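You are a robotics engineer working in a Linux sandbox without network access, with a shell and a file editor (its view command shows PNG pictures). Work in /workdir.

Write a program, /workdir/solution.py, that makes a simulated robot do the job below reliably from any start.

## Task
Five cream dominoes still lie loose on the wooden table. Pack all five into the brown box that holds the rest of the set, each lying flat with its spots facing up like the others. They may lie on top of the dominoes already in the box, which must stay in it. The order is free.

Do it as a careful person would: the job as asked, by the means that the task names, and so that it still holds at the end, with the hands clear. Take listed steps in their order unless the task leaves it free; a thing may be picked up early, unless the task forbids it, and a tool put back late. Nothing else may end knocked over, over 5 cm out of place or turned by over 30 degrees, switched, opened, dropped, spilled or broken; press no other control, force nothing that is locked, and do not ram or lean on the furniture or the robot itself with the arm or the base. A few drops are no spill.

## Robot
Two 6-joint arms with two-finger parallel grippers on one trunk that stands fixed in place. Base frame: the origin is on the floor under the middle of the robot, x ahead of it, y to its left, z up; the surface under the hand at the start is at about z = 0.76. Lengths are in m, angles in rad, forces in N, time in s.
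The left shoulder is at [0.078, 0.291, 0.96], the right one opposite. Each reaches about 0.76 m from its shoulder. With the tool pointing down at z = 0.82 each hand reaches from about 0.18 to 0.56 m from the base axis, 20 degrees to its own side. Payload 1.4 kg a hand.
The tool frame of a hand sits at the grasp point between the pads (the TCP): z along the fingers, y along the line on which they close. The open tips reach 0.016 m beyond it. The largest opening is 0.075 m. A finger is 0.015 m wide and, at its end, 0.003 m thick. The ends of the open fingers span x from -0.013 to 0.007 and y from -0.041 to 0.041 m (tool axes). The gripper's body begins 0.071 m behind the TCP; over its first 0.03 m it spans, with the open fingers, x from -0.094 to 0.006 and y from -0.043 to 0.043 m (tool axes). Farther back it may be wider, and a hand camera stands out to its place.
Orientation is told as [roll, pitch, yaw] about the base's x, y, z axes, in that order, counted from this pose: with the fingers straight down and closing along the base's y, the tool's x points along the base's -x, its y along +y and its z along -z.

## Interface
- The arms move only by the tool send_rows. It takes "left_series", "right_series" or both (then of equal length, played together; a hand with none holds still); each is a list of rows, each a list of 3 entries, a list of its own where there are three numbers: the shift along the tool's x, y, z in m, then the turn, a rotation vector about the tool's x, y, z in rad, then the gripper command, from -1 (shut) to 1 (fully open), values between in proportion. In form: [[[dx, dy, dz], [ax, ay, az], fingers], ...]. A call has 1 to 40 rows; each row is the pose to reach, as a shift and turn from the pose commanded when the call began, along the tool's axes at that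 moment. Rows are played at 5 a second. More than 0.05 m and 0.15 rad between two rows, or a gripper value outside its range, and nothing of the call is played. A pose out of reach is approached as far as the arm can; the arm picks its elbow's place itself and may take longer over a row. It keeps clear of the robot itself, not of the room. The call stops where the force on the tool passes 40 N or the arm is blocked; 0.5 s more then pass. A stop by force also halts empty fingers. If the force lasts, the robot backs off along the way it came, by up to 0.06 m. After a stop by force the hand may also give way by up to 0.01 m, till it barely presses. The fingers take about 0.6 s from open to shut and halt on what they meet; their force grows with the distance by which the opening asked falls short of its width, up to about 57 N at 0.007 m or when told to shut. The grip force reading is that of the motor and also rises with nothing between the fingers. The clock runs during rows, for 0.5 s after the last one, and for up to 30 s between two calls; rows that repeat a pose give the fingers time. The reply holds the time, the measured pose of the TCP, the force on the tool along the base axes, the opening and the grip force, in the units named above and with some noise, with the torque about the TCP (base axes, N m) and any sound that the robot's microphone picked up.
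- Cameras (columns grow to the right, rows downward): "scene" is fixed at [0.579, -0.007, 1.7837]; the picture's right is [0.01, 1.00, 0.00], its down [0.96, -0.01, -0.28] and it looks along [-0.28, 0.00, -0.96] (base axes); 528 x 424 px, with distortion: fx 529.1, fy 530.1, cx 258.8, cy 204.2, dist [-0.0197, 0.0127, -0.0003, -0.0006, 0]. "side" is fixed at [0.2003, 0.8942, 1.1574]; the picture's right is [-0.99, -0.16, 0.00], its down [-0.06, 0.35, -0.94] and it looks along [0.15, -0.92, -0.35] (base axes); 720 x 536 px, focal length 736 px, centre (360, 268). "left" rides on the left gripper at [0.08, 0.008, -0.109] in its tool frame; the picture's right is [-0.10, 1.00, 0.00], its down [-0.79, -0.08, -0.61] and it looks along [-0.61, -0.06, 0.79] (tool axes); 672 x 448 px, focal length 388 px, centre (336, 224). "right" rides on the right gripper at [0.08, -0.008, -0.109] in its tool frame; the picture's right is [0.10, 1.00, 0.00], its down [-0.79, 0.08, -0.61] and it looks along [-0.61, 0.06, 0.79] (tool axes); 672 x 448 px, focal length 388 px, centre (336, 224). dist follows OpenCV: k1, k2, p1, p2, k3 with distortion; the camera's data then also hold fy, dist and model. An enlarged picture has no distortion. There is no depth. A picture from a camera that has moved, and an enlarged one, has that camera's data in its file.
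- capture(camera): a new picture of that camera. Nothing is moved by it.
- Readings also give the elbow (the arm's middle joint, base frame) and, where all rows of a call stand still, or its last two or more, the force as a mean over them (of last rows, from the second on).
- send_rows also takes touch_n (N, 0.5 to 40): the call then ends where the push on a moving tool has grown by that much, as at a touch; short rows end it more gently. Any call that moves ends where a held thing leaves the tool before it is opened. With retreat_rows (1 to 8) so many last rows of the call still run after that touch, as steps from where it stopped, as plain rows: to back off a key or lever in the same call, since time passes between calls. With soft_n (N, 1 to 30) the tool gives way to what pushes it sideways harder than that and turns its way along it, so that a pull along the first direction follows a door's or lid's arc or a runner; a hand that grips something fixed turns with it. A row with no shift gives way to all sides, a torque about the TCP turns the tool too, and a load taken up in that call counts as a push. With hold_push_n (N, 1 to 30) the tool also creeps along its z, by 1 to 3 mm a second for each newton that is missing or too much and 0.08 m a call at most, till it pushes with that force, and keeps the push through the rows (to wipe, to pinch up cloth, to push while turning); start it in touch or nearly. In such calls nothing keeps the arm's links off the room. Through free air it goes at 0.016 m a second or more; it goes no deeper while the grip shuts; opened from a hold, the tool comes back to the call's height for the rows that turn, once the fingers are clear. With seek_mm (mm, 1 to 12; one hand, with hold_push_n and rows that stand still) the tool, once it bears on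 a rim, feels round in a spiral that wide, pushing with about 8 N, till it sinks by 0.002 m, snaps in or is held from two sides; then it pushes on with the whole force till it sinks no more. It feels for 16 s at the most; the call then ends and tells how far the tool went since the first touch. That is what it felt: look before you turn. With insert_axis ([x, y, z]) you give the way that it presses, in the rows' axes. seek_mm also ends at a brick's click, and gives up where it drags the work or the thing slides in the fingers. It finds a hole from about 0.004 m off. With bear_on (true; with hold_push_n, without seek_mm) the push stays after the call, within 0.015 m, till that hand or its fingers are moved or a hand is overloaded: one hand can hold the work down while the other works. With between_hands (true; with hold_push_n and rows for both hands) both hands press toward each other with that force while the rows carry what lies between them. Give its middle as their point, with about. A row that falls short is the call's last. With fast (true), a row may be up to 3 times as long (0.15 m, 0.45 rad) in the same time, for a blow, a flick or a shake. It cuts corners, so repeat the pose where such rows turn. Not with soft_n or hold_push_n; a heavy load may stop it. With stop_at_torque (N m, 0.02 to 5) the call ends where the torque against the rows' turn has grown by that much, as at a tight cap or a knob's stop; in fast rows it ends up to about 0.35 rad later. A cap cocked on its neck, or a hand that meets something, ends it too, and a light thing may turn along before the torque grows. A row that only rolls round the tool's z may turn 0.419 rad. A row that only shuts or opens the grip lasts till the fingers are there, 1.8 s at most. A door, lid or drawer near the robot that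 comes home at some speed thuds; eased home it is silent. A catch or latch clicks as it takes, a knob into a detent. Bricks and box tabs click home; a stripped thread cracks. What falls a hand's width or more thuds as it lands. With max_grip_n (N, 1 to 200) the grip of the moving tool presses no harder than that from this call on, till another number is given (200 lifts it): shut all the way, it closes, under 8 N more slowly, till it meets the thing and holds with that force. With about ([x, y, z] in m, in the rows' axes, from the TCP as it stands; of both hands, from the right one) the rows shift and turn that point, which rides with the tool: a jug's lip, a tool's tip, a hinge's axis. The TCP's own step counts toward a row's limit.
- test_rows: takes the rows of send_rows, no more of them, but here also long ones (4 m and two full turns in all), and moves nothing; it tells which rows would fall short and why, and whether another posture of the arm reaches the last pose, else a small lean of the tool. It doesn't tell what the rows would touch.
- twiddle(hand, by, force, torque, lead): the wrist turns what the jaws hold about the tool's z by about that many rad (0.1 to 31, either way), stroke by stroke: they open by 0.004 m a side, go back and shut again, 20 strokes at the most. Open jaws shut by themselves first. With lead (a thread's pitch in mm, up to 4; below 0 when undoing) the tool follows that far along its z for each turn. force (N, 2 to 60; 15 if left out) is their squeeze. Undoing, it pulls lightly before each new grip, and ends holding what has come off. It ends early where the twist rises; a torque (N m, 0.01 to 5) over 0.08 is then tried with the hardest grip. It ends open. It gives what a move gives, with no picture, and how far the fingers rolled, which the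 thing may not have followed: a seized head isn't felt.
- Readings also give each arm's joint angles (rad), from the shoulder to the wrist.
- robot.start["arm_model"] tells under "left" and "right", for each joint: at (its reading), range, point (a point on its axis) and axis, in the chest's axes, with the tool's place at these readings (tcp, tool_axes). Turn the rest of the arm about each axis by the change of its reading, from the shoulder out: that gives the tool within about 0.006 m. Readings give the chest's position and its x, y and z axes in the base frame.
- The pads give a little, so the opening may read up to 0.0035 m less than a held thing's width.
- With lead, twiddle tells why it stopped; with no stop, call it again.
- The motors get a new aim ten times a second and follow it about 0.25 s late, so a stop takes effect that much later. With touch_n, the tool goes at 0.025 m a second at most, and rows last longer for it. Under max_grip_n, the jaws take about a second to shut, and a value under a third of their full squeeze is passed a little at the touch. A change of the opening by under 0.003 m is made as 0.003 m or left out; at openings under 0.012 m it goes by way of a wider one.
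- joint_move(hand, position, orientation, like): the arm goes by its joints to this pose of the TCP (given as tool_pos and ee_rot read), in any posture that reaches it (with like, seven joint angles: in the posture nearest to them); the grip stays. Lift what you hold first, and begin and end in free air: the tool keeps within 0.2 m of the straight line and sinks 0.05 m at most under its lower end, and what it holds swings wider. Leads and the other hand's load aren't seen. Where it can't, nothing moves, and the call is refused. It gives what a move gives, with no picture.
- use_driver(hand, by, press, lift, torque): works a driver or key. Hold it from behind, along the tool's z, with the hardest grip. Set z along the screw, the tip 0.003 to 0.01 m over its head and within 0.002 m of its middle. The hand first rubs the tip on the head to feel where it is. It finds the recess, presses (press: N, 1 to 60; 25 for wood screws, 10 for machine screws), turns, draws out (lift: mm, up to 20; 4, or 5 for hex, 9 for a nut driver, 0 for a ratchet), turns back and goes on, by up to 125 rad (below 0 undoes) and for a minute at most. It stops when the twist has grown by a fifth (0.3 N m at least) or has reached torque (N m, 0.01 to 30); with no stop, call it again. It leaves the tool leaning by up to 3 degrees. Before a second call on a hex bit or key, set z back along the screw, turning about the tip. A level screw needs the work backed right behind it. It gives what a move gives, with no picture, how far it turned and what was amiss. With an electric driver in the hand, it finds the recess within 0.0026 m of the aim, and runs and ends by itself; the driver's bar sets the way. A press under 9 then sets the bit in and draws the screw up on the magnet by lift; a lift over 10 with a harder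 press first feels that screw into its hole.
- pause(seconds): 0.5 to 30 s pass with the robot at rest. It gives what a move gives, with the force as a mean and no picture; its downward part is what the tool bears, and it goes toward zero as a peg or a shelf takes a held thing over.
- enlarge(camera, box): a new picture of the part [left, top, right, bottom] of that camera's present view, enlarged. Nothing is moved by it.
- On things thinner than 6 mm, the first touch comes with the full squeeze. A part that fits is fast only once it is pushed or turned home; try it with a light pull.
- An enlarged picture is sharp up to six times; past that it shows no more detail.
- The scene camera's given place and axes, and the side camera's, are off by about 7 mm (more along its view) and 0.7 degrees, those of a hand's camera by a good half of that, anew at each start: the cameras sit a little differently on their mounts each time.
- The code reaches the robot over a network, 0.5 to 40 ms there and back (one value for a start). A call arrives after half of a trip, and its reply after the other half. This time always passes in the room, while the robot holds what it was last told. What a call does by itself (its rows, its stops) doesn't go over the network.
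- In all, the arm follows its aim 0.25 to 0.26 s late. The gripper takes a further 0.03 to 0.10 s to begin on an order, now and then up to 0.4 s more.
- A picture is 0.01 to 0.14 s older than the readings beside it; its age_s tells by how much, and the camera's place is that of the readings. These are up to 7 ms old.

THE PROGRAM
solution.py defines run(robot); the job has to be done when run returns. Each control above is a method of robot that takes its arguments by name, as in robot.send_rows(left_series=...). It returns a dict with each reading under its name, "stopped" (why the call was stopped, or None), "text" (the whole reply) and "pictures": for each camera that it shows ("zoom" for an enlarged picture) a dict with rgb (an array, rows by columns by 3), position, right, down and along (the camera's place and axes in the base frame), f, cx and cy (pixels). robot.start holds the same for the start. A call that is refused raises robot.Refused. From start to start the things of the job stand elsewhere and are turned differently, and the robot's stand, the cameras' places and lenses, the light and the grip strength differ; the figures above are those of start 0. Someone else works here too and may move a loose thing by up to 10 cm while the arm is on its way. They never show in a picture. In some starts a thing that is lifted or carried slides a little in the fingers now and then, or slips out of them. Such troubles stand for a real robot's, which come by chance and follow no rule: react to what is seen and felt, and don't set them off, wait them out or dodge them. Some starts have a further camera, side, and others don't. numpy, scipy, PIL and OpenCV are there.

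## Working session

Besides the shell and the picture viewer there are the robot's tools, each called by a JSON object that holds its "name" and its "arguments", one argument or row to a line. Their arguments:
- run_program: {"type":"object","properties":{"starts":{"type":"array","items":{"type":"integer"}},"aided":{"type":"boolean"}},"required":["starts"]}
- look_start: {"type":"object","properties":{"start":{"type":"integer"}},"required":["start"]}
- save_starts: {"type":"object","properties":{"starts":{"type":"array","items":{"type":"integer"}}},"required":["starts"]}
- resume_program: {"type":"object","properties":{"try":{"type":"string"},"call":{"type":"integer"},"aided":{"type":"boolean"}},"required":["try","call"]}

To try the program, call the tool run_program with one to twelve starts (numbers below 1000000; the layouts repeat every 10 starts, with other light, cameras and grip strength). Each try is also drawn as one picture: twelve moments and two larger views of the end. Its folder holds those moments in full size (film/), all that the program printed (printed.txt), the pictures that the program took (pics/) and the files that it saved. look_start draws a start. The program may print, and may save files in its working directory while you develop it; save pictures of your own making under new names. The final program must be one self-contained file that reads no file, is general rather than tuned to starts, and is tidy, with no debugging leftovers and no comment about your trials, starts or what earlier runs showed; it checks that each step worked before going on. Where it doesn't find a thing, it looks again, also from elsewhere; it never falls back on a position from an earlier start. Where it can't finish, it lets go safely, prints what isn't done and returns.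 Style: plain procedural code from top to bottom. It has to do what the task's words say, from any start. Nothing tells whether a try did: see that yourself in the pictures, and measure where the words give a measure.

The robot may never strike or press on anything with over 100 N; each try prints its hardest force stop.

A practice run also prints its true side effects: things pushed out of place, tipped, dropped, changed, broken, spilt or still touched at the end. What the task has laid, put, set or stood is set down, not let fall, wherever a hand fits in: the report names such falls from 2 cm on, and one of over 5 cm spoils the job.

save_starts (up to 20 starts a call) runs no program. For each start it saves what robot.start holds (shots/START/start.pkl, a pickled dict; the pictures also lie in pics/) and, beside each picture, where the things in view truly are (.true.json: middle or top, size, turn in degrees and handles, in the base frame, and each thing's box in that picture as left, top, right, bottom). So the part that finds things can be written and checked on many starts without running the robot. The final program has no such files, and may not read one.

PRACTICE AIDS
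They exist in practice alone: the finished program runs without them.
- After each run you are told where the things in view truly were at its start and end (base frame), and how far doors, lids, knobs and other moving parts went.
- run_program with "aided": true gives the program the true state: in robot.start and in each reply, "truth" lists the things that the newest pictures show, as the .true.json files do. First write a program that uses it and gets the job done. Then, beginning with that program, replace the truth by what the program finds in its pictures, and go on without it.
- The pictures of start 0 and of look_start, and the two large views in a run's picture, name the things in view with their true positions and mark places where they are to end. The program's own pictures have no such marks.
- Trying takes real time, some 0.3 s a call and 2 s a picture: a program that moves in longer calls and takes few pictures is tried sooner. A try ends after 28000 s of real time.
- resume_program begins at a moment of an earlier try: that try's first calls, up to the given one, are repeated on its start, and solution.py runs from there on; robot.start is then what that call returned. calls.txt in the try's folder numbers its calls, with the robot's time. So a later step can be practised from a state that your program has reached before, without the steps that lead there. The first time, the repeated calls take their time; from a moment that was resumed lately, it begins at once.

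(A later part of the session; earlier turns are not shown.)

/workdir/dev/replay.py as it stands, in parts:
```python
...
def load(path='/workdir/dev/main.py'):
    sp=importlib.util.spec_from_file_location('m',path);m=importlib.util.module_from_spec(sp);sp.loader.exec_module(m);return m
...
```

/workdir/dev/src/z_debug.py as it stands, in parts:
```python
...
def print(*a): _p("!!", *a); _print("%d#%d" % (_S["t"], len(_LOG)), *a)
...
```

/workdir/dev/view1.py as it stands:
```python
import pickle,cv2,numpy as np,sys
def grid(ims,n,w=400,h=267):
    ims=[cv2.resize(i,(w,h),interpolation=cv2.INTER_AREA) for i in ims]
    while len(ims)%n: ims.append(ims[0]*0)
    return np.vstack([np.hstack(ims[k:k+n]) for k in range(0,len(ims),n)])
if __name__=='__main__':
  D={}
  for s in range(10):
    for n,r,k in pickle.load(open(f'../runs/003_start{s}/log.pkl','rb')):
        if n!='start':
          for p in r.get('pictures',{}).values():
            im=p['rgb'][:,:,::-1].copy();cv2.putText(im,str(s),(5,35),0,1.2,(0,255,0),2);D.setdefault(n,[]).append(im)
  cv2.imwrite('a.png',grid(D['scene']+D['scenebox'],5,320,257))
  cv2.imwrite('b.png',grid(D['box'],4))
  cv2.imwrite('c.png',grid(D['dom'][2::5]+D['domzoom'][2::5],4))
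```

```bash
cd /workdir && ls runs | tail -20; cat runs/015_start29/trace.txt | cut -c1-230 | tail -120
```

```text
010_start4
010_start6
011_start13
011_start3
012_start13
012_start3
013_start0
014_start13
014_start14
014_start3
015_start20
015_start21
015_start22
015_start23
015_start24
015_start25
015_start26
015_start27
015_start28
015_start29
[559.3 #451] settle n=5 miss [-0.6 -4.  24. ]
[559.3 #452] look_at (8, 1) there (228 240 770.0 y122 t0.0) tool-in-dom [-18.1   2.4  15.5] err [ 24.1 -32.2 -13.7] [ 4.5 -1.7 -0.4] bend 0.76
[565.4 #458] settle n=5 miss [-0.3 -5.  24. ]
[565.4 #459] look_at (8, 1) there (228 240 770.0 y122 t0.0) tool-in-dom [-19.5   3.   16. ] err [ 24.3 -32.3 -13.7] [ 4.5 -1.8 -0.5] bend 0.77
[571.9 #465] settle n=5 miss [-1.6 -4.8 27.6]
[571.9 #466] look_at (8, 1) there (228 240 770.0 y122 t0.0) tool-in-dom [-18.4   4.6  19.5] err [ 24.  -32.6 -13.8] [ 4.5 -1.7 -0.4] bend 0.77
[578.4 #472] settle n=5 miss [-2.5 -5.5 27.9]
[578.4 #473] look_at (8, 1) there (228 240 770.0 y122 t0.0) tool-in-dom [-18.2   5.2  19.8] err [ 23.9 -32.3 -13.9] [ 4.4 -1.7 -0.6] bend 0.76
[578.4 #473] !! Setback: the hand does not get to where it should
[593.0 #481] survey box (395 3 784.0 y12 t0.0) faces 20 loose [((8, 1), '(228 241 770.0 y122 t0.0)')]
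[593.0 #481] plan_packing right (8, 1) c13.5 w0.025 open 0.073 pitch 45 grasp (1 0 7.9 y-163 t135.0) slot (504 10 794.0 y12 t0.0) tip 0.00 gap 0.016 c0.7 cpu 0.5
[606.8 #484] look_at (8, 1) there (228 241 770.0 y122 t0.0) tool-in-dom [-84.1 -12.7  75.4] err [ 20.1 -30.8 -10.8] [ 3.8 -1.7 -0.8] bend 0.60
[606.8 #484] plan_packing right (8, 1) c13.6 w0.025 open 0.061 pitch 45 grasp (-12 0 7.9 y180 t135.0) slot (504 10 794.0 y12 t0.0) tip 0.00 gap 0.016 c0.7 cpu 0.4
[609.7 #486] look_at (8, 1) there (228 241 770.0 y122 t0.0) tool-in-dom [-102.3   13.    67. ] err [ 19.8 -29.4 -13.3] [ 4.1 -1.8 -0.5] bend 1.24
[609.7 #486] plan_packing right (8, 1) c13.6 w0.025 open 0.061 pitch 45 grasp (-12 0 7.9 y180 t135.0) slot (504 10 794.0 y12 t0.0) tip 0.00 gap 0.016 c0.7 cpu 0.4
[614.7 #488] settle n=1 miss [-0.2 -0.3 -0.2]
[614.7 #489] look_at (8, 1) there (228 241 770.0 y122 t0.0) tool-in-dom [-10.9   1.1  28.1] err [ 24.1 -30.4 -15. ] [ 4.4 -1.7 -0.4] bend 0.97
[620.6 #495] settle n=5 miss [ 0.6 -4.5 17. ]
[620.6 #496] look_at (8, 1) there (228 241 770.0 y122 t0.0) tool-in-dom [-9.6  2.3  8.8] err [ 24.2 -30.9 -15.1] [ 4.6 -1.7 -0.3] bend 0.98
[626.5 #502] settle n=5 miss [-2.4 -9.4 14.9]
[626.5 #503] look_at (8, 1) there (228 241 770.0 y122 t0.0) tool-in-dom [-12.1   7.9   6.5] err [ 23.9 -31.1 -15.3] [ 4.6 -1.8 -0.4] bend 0.98
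[632.9 #509] settle n=5 miss [-1.  -4.9 24.3]
[632.9 #510] look_at (8, 1) there (228 241 770.0 y122 t0.0) tool-in-dom [-7.5  4.3 16.3] err [ 22.8 -30.4 -15.3] [ 4.5 -1.7 -0.3] bend 0.97
[639.4 #516] settle n=5 miss [-2.2 -8.  20.2]
[639.4 #517] look_at (8, 1) there (228 241 770.0 y122 t0.0) tool-in-dom [-11.1   6.6  12.4] err [ 22.9 -30.6 -14.9] [ 4.7 -1.8 -0.2] bend 0.98
[645.7 #523] settle n=5 miss [-0.8 -5.9 24.3]
[645.7 #524] look_at (8, 1) there (228 241 770.0 y122 t0.0) tool-in-dom [-10.3   3.3  16.1] err [ 23.8 -30.7 -15.1] [ 4.4 -1.7 -0.4] bend 0.98
[645.7 #524] !! Setback: the hand does not get to where it should
[660.2 #532] survey box (395 3 784.0 y12 t0.0) faces 20 loose [(None, '(223 -91 770.0 y112 t0.0)'), ((8, 1), '(228 240 770.0 y122 t0.0)')]
[660.2 #532] plan_packing left None c12.0 w0.050 open 0.062 pitch 30 grasp (-0 -7 9.1 y-90 t150.0) slot (458 -34 794.0 y-168 t0.0) tip 0.00 gap 0.016 c0.3 cpu 0.6
[674.7 #535] look_at None gone (223 -91 770.0 y112 t0.0) tool-in-dom [ 18.3 -63.5  72.7] err [ 6.4 -8.7 -0.7] [-0.1 -1.  -3. ] bend 1.19
[681.6 #538] look_at None gone (223 -91 770.0 y112 t0.0) tool-in-dom [67.1  3.  92.4] err [  5.5 -16.1   2.3] [-0.7 -1.2 -3. ] bend 1.33
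[683.2 #540] look_at None gone (223 -91 770.0 y112 t0.0) tool-in-dom [67.1  5.5 92.3] err [  5.5 -16.1   2.3] [-0.7 -1.2 -3. ] bend 1.33
[684.1 #542] look_at None gone (223 -91 770.0 y112 t0.0) tool-in-dom [67.1  5.5 92.3] err [  5.5 -16.1   2.3] [-0.7 -1.2 -3. ] bend 1.33
[685.5 #544] look_at None gone (223 -91 770.0 y112 t0.0) tool-in-dom [59.8 24.9 95.1] err [  5.5 -16.1   2.3] [-0.7 -1.2 -3. ] bend 1.31
[686.5 #546] look_at None gone (223 -91 770.0 y112 t0.0) tool-in-dom [58.2 24.6 94.6] err [  5.5 -16.1   2.3] [-0.7 -1.2 -3. ] bend 1.30
[686.5 #546] !! Setback: no domino shows there
[692.5 #552] survey box (395 4 784.0 y12 t0.0) faces 20 loose [(None, '(224 -90 770.0 y111 t0.0)'), ((8, 1), '(228 240 770.0 y122 t0.0)')]
[692.5 #552] plan_packing right (8, 1) c14.3 w0.025 open 0.073 pitch 45 grasp (1 0 7.9 y-163 t135.0) slot (504 10 794.0 y12 t0.0) tip 0.00 gap 0.016 c0.7 cpu 0.4
[706.4 #555] look_at (8, 1) there (228 240 770.0 y122 t0.0) tool-in-dom [-84.6 -13.1  79.2] err [ 20.4 -30.5 -10.6] [ 3.9 -1.7 -0.8] bend 0.60
[706.4 #555] plan_packing right (8, 1) c14.8 w0.025 open 0.073 pitch 45 grasp (1 0 7.9 y-163 t135.0) slot (504 10 794.0 y12 t0.0) tip 0.00 gap 0.016 c0.7 cpu 0.4
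[710.6 #557] look_at (8, 1) there (228 240 770.0 y122 t0.0) tool-in-dom [ 1.1  3.3 27.9] err [ 23.8 -32.2 -13.8] [ 4.1 -1.9 -0.7] bend 0.45
[715.4 #563] settle n=5 miss [ 2.3 -6.3 34.4]
[715.4 #564] look_at (8, 1) there (228 240 770.0 y122 t0.0) tool-in-dom [ 1.   3.8 27. ] err [ 23.8 -32.2 -13.1] [ 4.1 -1.9 -0.6] bend 0.46
[721.2 #570] settle n=5 miss [ 1.6 -6.9 43. ]
[721.2 #571] look_at (8, 1) there (228 240 770.0 y122 t0.0) tool-in-dom [ 1.1  5.1 34.8] err [ 23.3 -32.2 -13.3] [ 4.2 -1.9 -0.6] bend 0.43
[726.8 #577] settle n=5 miss [ 0.6 -8.2 42.6]
[726.8 #578] look_at (8, 1) there (228 240 770.0 y122 t0.0) tool-in-dom [ 0.5  6.5 34.4] err [ 23.  -32.  -13.5] [ 4.2 -1.9 -0.6] bend 0.43
[733.6 #584] settle n=5 miss [ 1.9 -8.1 49.9]
[733.6 #585] look_at (8, 1) there (228 240 770.0 y122 t0.0) tool-in-dom [ 0.6  6.4 42. ] err [ 21.5 -31.8 -13.4] [ 4.3 -1.8 -0.4] bend 0.40
[741.0 #591] settle n=5 miss [ 0.7 -8.4 47.3]
[741.0 #592] look_at (8, 1) there (228 240 770.0 y122 t0.0) tool-in-dom [ 0.5  6.5 39.5] err [ 21.2 -31.4 -13.1] [ 4.4 -1.8 -0.3] bend 0.40
[741.0 #592] !! Setback: the hand does not get to where it should
[747.6 #599] survey box (395 4 784.0 y12 t0.0) faces 20 loose [((8, 1), '(228 240 770.0 y122 t0.0)')]
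[747.6 #599] plan_packing right (8, 1) c16.4 w0.025 open 0.061 pitch 35 grasp (-19 0 8.8 y180 t145.0) slot (458 -34 794.0 y12 t0.0) tip 0.00 gap 0.008 c1.0 cpu 0.3
[760.4 #602] look_at (8, 1) there (228 240 770.0 y122 t0.0) tool-in-dom [-83.6  11.1  76.4] err [ 21.8 -31.3 -12.6] [ 4.2 -1.7 -0.5] bend 1.03
[760.4 #602] plan_packing right (8, 1) c16.3 w0.025 open 0.061 pitch 35 grasp (-19 0 8.8 y180 t145.0) slot (458 -34 794.0 y12 t0.0) tip 0.00 gap 0.008 c1.0 cpu 0.2
[764.8 #604] settle n=1 miss [ 0.1  0.1 -0.1]
[764.8 #605] look_at (8, 1) there (228 240 770.0 y122 t0.0) tool-in-dom [-20.8   3.   29.3] err [ 24.4 -32.2 -13.2] [ 4.3 -1.7 -0.5] bend 0.74
[770.1 #611] settle n=5 miss [-0.6 -9.2 29.2]
[770.1 #612] look_at (8, 1) there (228 240 770.0 y122 t0.0) tool-in-dom [-22.5   5.9  21.1] err [ 24.1 -32.1 -13.2] [ 4.4 -1.8 -0.5] bend 0.76
[776.2 #618] settle n=5 miss [ -2.8 -11.3  33.9]
[776.2 #619] look_at (8, 1) there (228 240 770.0 y122 t0.0) tool-in-dom [-23.6   9.3  26.2] err [ 23.9 -32.3 -12.8] [ 4.3 -1.8 -0.5] bend 0.73
[783.0 #625] settle n=5 miss [ -3.5 -10.9  32.2]
[783.0 #626] look_at (8, 1) there (228 240 770.0 y122 t0.0) tool-in-dom [-22.6   9.5  24. ] err [ 23.7 -32.3 -12.9] [ 4.4 -1.8 -0.5] bend 0.74
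[789.6 #632] settle n=5 miss [ -3.9 -11.5  31.4]
[789.6 #633] look_at (8, 1) there (228 240 770.0 y122 t0.0) tool-in-dom [-22.5  10.   23.1] err [ 23.5 -31.8 -13.1] [ 4.5 -1.7 -0.3] bend 0.75
[796.4 #639] settle n=5 miss [ -4.  -10.8  31.4]
[796.4 #640] look_at (8, 1) there (228 240 770.0 y122 t0.0) tool-in-dom [-22.5   9.7  23. ] err [ 23.5 -31.8 -13.3] [ 4.5 -1.6 -0.3] bend 0.76
[796.4 #640] !! Setback: the hand does not get to where it should
[803.3 #648] survey box (395 3 784.0 y12 t0.0) faces 20 loose [((8, 1), '(228 241 770.0 y122 t0.0)')]
[803.3 #648] plan_packing right (8, 1) c19.4 w0.025 open 0.073 pitch 45 grasp (1 0 7.9 y-163 t135.0) slot (504 10 794.0 y12 t0.0) tip 0.00 gap 0.016 c0.7 cpu 0.5
[817.2 #651] look_at (8, 1) there (228 241 770.0 y122 t0.0) tool-in-dom [-82.9 -12.5  76.7] err [ 20.6 -30.6 -10.6] [ 3.8 -1.7 -1. ] bend 0.61
[817.2 #651] plan_packing right (8, 1) c19.6 w0.025 open 0.061 pitch 45 grasp (-12 0 7.9 y180 t135.0) slot (504 10 794.0 y12 t0.0) tip 0.00 gap 0.016 c0.7 cpu 0.4
[820.1 #653] look_at (8, 1) there (228 241 770.0 y122 t0.0) tool-in-dom [-102.9   15.2   66. ] err [ 20.4 -29.4 -12.9] [ 4.4 -1.5 -0.4] bend 1.24
[820.1 #653] plan_packing right (8, 1) c19.3 w0.025 open 0.073 pitch 45 grasp (1 0 7.9 y-163 t135.0) slot (504 10 794.0 y12 t0.0) tip 0.00 gap 0.016 c0.7 cpu 0.4
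[823.0 #655] look_at (8, 1) there (228 241 770.0 y122 t0.0) tool-in-dom [-95.1 -17.2  73.9] err [ 17.7 -28.9 -10. ] [ 4.2 -1.7 -0.4] bend 0.63
[823.0 #655] plan_packing right (8, 1) c19.6 w0.025 open 0.061 pitch 45 grasp (-12 0 7.9 y180 t135.0) slot (504 10 794.0 y12 t0.0) tip 0.00 gap 0.016 c0.7 cpu 0.4
[826.0 #657] look_at (8, 1) there (228 241 770.0 y122 t0.0) tool-in-dom [-101.2    8.8   67.7] err [ 20.2 -29.5 -13.3] [ 4.3 -1.8 -0.4] bend 1.23
[826.0 #657] plan_packing right (8, 1) c19.5 w0.025 open 0.073 pitch 45 grasp (1 0 7.9 y-163 t135.0) slot (504 10 794.0 y12 t0.0) tip 0.00 gap 0.016 c0.7 cpu 0.4
[828.9 #659] look_at (8, 1) there (228 241 770.0 y122 t0.0) tool-in-dom [-84.2 -12.   76.4] err [ 17.8 -29.5 -10. ] [ 4.1 -1.8 -0.4] bend 0.57
[828.9 #659] plan_packing right (8, 1) c19.6 w0.025 open 0.061 pitch 45 grasp (-12 0 7.9 y180 t135.0) slot (504 10 794.0 y12 t0.0) tip 0.00 gap 0.016 c0.7 cpu 0.4
[828.9 #659] !! Setback: no grasp settles
[843.8 #667] survey box (395 3 784.0 y12 t0.0) faces 20 loose [(None, '(223 -89 770.0 y108 t0.0)'), ((8, 1), '(228 240 770.0 y122 t0.0)')]
[843.8 #667] plan_packing right (8, 1) c20.6 w0.025 open 0.061 pitch 45 grasp (-12 0 7.9 y180 t135.0) slot (504 10 794.0 y12 t0.0) tip 0.00 gap 0.016 c0.7 cpu 0.4
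[856.7 #670] look_at (8, 1) there (228 240 770.0 y122 t0.0) tool-in-dom [-99.4   8.9  71.1] err [ 20.5 -29.7 -12.3] [ 4.2 -1.8 -0.6] bend 1.22
[856.7 #670] plan_packing right (8, 1) c20.6 w0.025 open 0.061 pitch 45 grasp (-12 0 7.9 y180 t135.0) slot (504 10 794.0 y12 t0.0) tip 0.00 gap 0.016 c0.7 cpu 0.3
[860.7 #672] look_at (8, 1) there (228 240 770.0 y122 t0.0) tool-in-dom [-10.9   3.4  25.5] err [ 23.7 -30.8 -15.2] [ 4.6 -1.6 -0.3] bend 0.97
[862.9 #674] settle n=1 miss [ 0.  -0.4 -0.3]
[862.9 #675] look_at (8, 1) there (228 240 770.0 y122 t0.0) tool-in-dom [-7.8  3.8 28.5] err [ 23.8 -30.6 -16.4] [ 4.6 -1.7 -0.4] bend 0.99
[868.7 #681] settle n=5 miss [ 1.7  4.  19.5]
[868.7 #682] look_at (8, 1) there (228 240 770.0 y122 t0.0) tool-in-dom [-2.6 -4.2 12.2] err [ 24.1 -30.6 -15.9] [ 4.5 -1.9 -0.4] bend 0.97
[874.8 #688] settle n=5 miss [ 1.2  2.5 19.2]
[874.8 #689] look_at (8, 1) there (228 240 770.0 y122 t0.0) tool-in-dom [-3.  -2.1 11. ] err [ 23.5 -30.6 -16.2] [ 4.6 -1.8 -0.2] bend 0.98
[881.2 #695] settle n=5 miss [-0.   1.8 19. ]
[881.2 #696] look_at (8, 1) there (228 240 770.0 y122 t0.0) tool-in-dom [-2.5 -0.2 11.3] err [ 22.4 -30.4 -16. ] [ 4.7 -1.7 -0.1] bend 0.98
[887.5 #702] settle n=5 miss [-0.   1.5 17.4]
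[887.5 #703] look_at (8, 1) there (228 240 770.0 y122 t0.0) tool-in-dom [-3.7 -1.1  9.7] err [ 22.6 -30.5 -15.8] [ 4.8 -1.6 -0. ] bend 0.99
[893.8 #709] settle n=5 miss [ 0.3  2.6 22. ]
[893.8 #710] look_at (8, 1) there (228 240 770.0 y122 t0.0) tool-in-dom [-2.8 -2.4 14.2] err [ 23.  -30.3 -15.7] [ 4.5 -1.7 -0.3] bend 0.98
[893.8 #710] !! Setback: the hand does not get to where it should
[908.2 #718] survey box (395 4 784.0 y12 t0.0) faces 20 loose [(None, '(224 -90 770.0 y111 t0.0)'), ((8, 1), '(228 240 770.0 y122 t0.0)')]
[908.2 #718] plan_packing right (8, 1) c22.4 w0.025 open 0.061 pitch 35 grasp (-19 0 8.8 y180 t145.0) slot (458 -34 794.0 y12 t0.0) tip 0.00 gap 0.008 c1.0 cpu 0.4
[921.2 #721] look_at (8, 1) there (228 240 770.0 y122 t0.0) tool-in-dom [-81.8  14.6  77.5] err [ 21.7 -31.1 -12.5] [ 4.2 -1.6 -0.5] bend 1.04
[921.2 #721] plan_packing right (8, 1) c22.4 w0.025 open 0.061 pitch 35 grasp (-19 0 8.8 y180 t145.0) slot (458 -34 794.0 y12 t0.0) tip 0.00 gap 0.008 c1.0 cpu 0.3
[925.7 #723] settle n=1 miss [0.6 0.7 0.4]
[925.7 #724] look_at (8, 1) there (228 240 770.0 y122 t0.0) tool-in-dom [-20.5   2.9  27.7] err [ 23.5 -32.4 -15.2] [ 4.6 -1.7 -0.5] bend 0.78
[931.0 #730] settle n=5 miss [-1.6 -2.7 25.7]
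[931.0 #731] look_at (8, 1) there (228 240 770.0 y122 t0.0) tool-in-dom [-16.    2.6  19.1] err [ 23.5 -32.2 -13.8] [ 4.4 -1.8 -0.4] bend 0.78
[937.3 #737] settle n=5 miss [-0.8 -2.8 24.6]
[937.3 #738] look_at (8, 1) there (228 240 770.0 y122 t0.0) tool-in-dom [-16.    2.7  16.8] err [ 22.5 -31.7 -13.6] [ 4.5 -1.7 -0.2] bend 0.78
[943.8 #744] settle n=5 miss [-1.5 -2.2 26.1]
[943.8 #745] look_at (8, 1) there (228 240 770.0 y122 t0.0) tool-in-dom [-15.2   2.8  18. ] err [ 21.8 -31.3 -13.8] [ 4.4 -1.6 -0.3] bend 0.78
[950.3 #751] settle n=5 miss [ 0.2 -1.9 26.8]
[950.3 #752] look_at (8, 1) there (228 240 770.0 y122 t0.0) tool-in-dom [-16.7   1.2  18.7] err [ 21.4 -31.5 -13.9] [ 4.6 -1.7 -0.2] bend 0.78
[956.9 #758] settle n=5 miss [ 0.3 -2.4 25.5]
[956.9 #759] look_at (8, 1) there (228 240 770.0 y122 t0.0) tool-in-dom [-16.5   1.   17.6] err [ 21.  -31.  -13.7] [ 4.4 -1.7 -0.3] bend 0.79
[956.9 #759] !! Setback: the hand does not get to where it should
[971.4 #763] !! Not done: only 4 of 5 dominoes are seen packed.
[971.4 #763] end
```

```bash
cd /workdir && cat dev/replay.py dev/t18.py dev/show.py dev/looks.py; python3 - <<'E'
import pickle
s,L=pickle.load(open('/workdir/runs/015_start29/log.pkl','rb'))
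print(s['arm_model']['left'])
print(s['text'][:1500] if 'text' in s else '')
E
```

```text
import pickle,sys,importlib.util,numpy as np
class Refused(Exception): pass
class Diverged(Exception): pass
class Mock:
    Refused=Refused
    def __init__(s,run): s.start,s.L=pickle.load(open(f'/workdir/runs/{run}/log.pkl','rb'))[:2];s.k=0
    def __getattr__(s,n):
        def g(**k):
            if s.k>=len(s.L) or s.L[s.k][0]!=n: raise Diverged(s.k)
            r=s.L[s.k][2];s.k+=1
            if isinstance(r,str): raise Refused(r)
            return r
        return g
def load(path='/workdir/dev/main.py'):
    sp=importlib.util.spec_from_file_location('m',path);m=importlib.util.module_from_spec(sp);sp.loader.exec_module(m);return m
if __name__=='__main__':
  for run in sys.argv[1:]:
    m=load();r=Mock(run);rec=[];f=m.read_faces
    def rf(p,plane,half):
        rec.append((r.k,sys._getframe(1).f_code.co_name,plane,half));return f(p,plane,half)
    m.read_faces=rf
    try: m.run(r)
    except Diverged as e: print('diverged',e)
    pickle.dump(rec,open(f'/workdir/runs/{run}/reads.pkl','wb'))
import pickle,time
from main import *
w,arms=pickle.load(open('w3.pkl','rb'));d=[x for x in w['loose'] if x['name']==(6,3)][0]
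for a in arms: a['errors']=[]
for x,y in ((.62,0),(.656,0),(.67,0),(.685,0),(.70,0),(.68,.1),(.7,.15),(.72,.3)):
    row=[];t=time.time()
    for yaw in range(0,180,15):
        d['pose']=level_pose(x,y,.77,math.radians(yaw));j=plan_packing(arms,w,[d])
        row.append('   --    ' if not j else '%4.1f p%2.0f%s'%(j['cost'],180-math.degrees(tilt_of(j['grasp'])),'s' if not np.allclose(j['grasp']@j['held'],np.eye(4)) else ' '))
    print(x,y,' '.join(row),'%.1fs'%((time.time()-t)/12))
import pickle,sys,cv2,numpy as np
from view1 import grid
run=sys.argv[1];st,L=pickle.load(open(f'../runs/{run}/log.pkl','rb'));ims=[]
for a in sys.argv[2:]:
    k=int(a)-1
    while L[k][0] not in('capture','enlarge'): k+=1
    im=list(L[k][2]['pictures'].values())[0]['rgb'][:,:,::-1].copy();cv2.putText(im,str(k+1),(5,30),0,1,(0,255,0),2);ims.append(im)
n=len(ims);cv2.imwrite('a.png',grid(ims,min(n,3),*((672,448) if n<3 else (480,320))))
import pickle,sys
from main import *
from t15 import drawn
from view1 import grid
ims=[]
for a in sys.argv[1:]:
    run,ks=a.split(':');ks=[int(k) for k in ks.split(',')]
    st,L=pickle.load(open(f'../runs/{run}/log.pkl','rb'));R=pickle.load(open(f'../runs/{run}/reads.pkl','rb'))
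    for k in ks:
        k,c,plane,half=[r for r in R if r[0]==k][0]
        pic=list(L[k-1][2]['pictures'].values())[0];im=pic['rgb'][:,:,::-1].copy();cv2.putText(im,f'{run[4:]} {k}',(5,30),0,1,(0,255,0),2)
        ims.append(im);ims.append(drawn(pic,plane,min(half,0.06) if c!='look_in_box' else half))
cv2.imwrite('a.png',grid(ims,4,420,300))
{'at': [0.79133, 0.33999, 0.0, 1.53572, 1.25803, 1.56207, 0.78837], 'range': [[-2.58309, 3.01942], [-1.53589, 2.05949], [0.0, 0.0], [0.03491, 3.05433], [-1.53589, 1.53589], [0.03491, 3.10669], [-2.05949, 2.05949]], 'point': [[0.06, 0.3, -0.0409], [0.074, 0.2858, 0.0], [0.074, 0.2858, 0.0], [0.1359, 0.2231, 0.2489], [0.3128, 0.0441, 0.2326], [0.341, 0.0156, 0.1589], [0.3132, 0.0433, 0.1233]], 'axis': [[0.0, 0.0, -1.0], [0.7113, 0.7028, 0.0], [0.0, 0.0, 0.0], [0.7113, 0.7028, 0.0], [0.7113, 0.7028, 0.0], [0.7028, -0.7113, 0.0078], [0.0008, 0.0117, 0.9999]], 'slides': [False, False, False, False, False, False, False], 'tcp': [0.2691, 0.0419, -0.0077], 'tool_axes': [[-1.0, 0.0032, 0.0007], [0.0032, 0.9999, -0.0117], [-0.0008, -0.0117, -0.9999]]}
time: 0.0
left_tool_pos: [0.269, 0.0419, 0.9522]
left_ee_rot: [-0.013, 0.0, -0.004]
left_ft_force: [-0.9, 0.2, 0.0]
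left_ft_torque: [-0.02, 0.01, 0.01]
left_grip_width: 0.075
left_finger_force: 0.0
left_joint angles: [0.791, 0.34, 0.0, 1.536, 1.258, 1.562, 0.789]
left_elbow: [0.1359, 0.2232, 1.2091]
right_tool_pos: [0.2844, -0.175, 1.0072]
right_ee_rot: [0.01, -0.003, -0.002]
right_ft_force: [-0.3, 0.3, -0.1]
right_ft_torque: [0.0, 0.0, 0.02]
right_grip_width: 0.075
right_finger_force: 0.1
right_joint angles: [0.431, 0.087, 0.0, 1.625, 1.421, 1.562, 0.433]
right_elbow: [0.099, -0.2821, 1.2231]
chest position: [0.0, -0.0001, 0.9601]
chest axes: [[1.0, 0.0, 0.0], [0.0, 1.0, 0.0], [0.0, 0.0, 1.0]]
```

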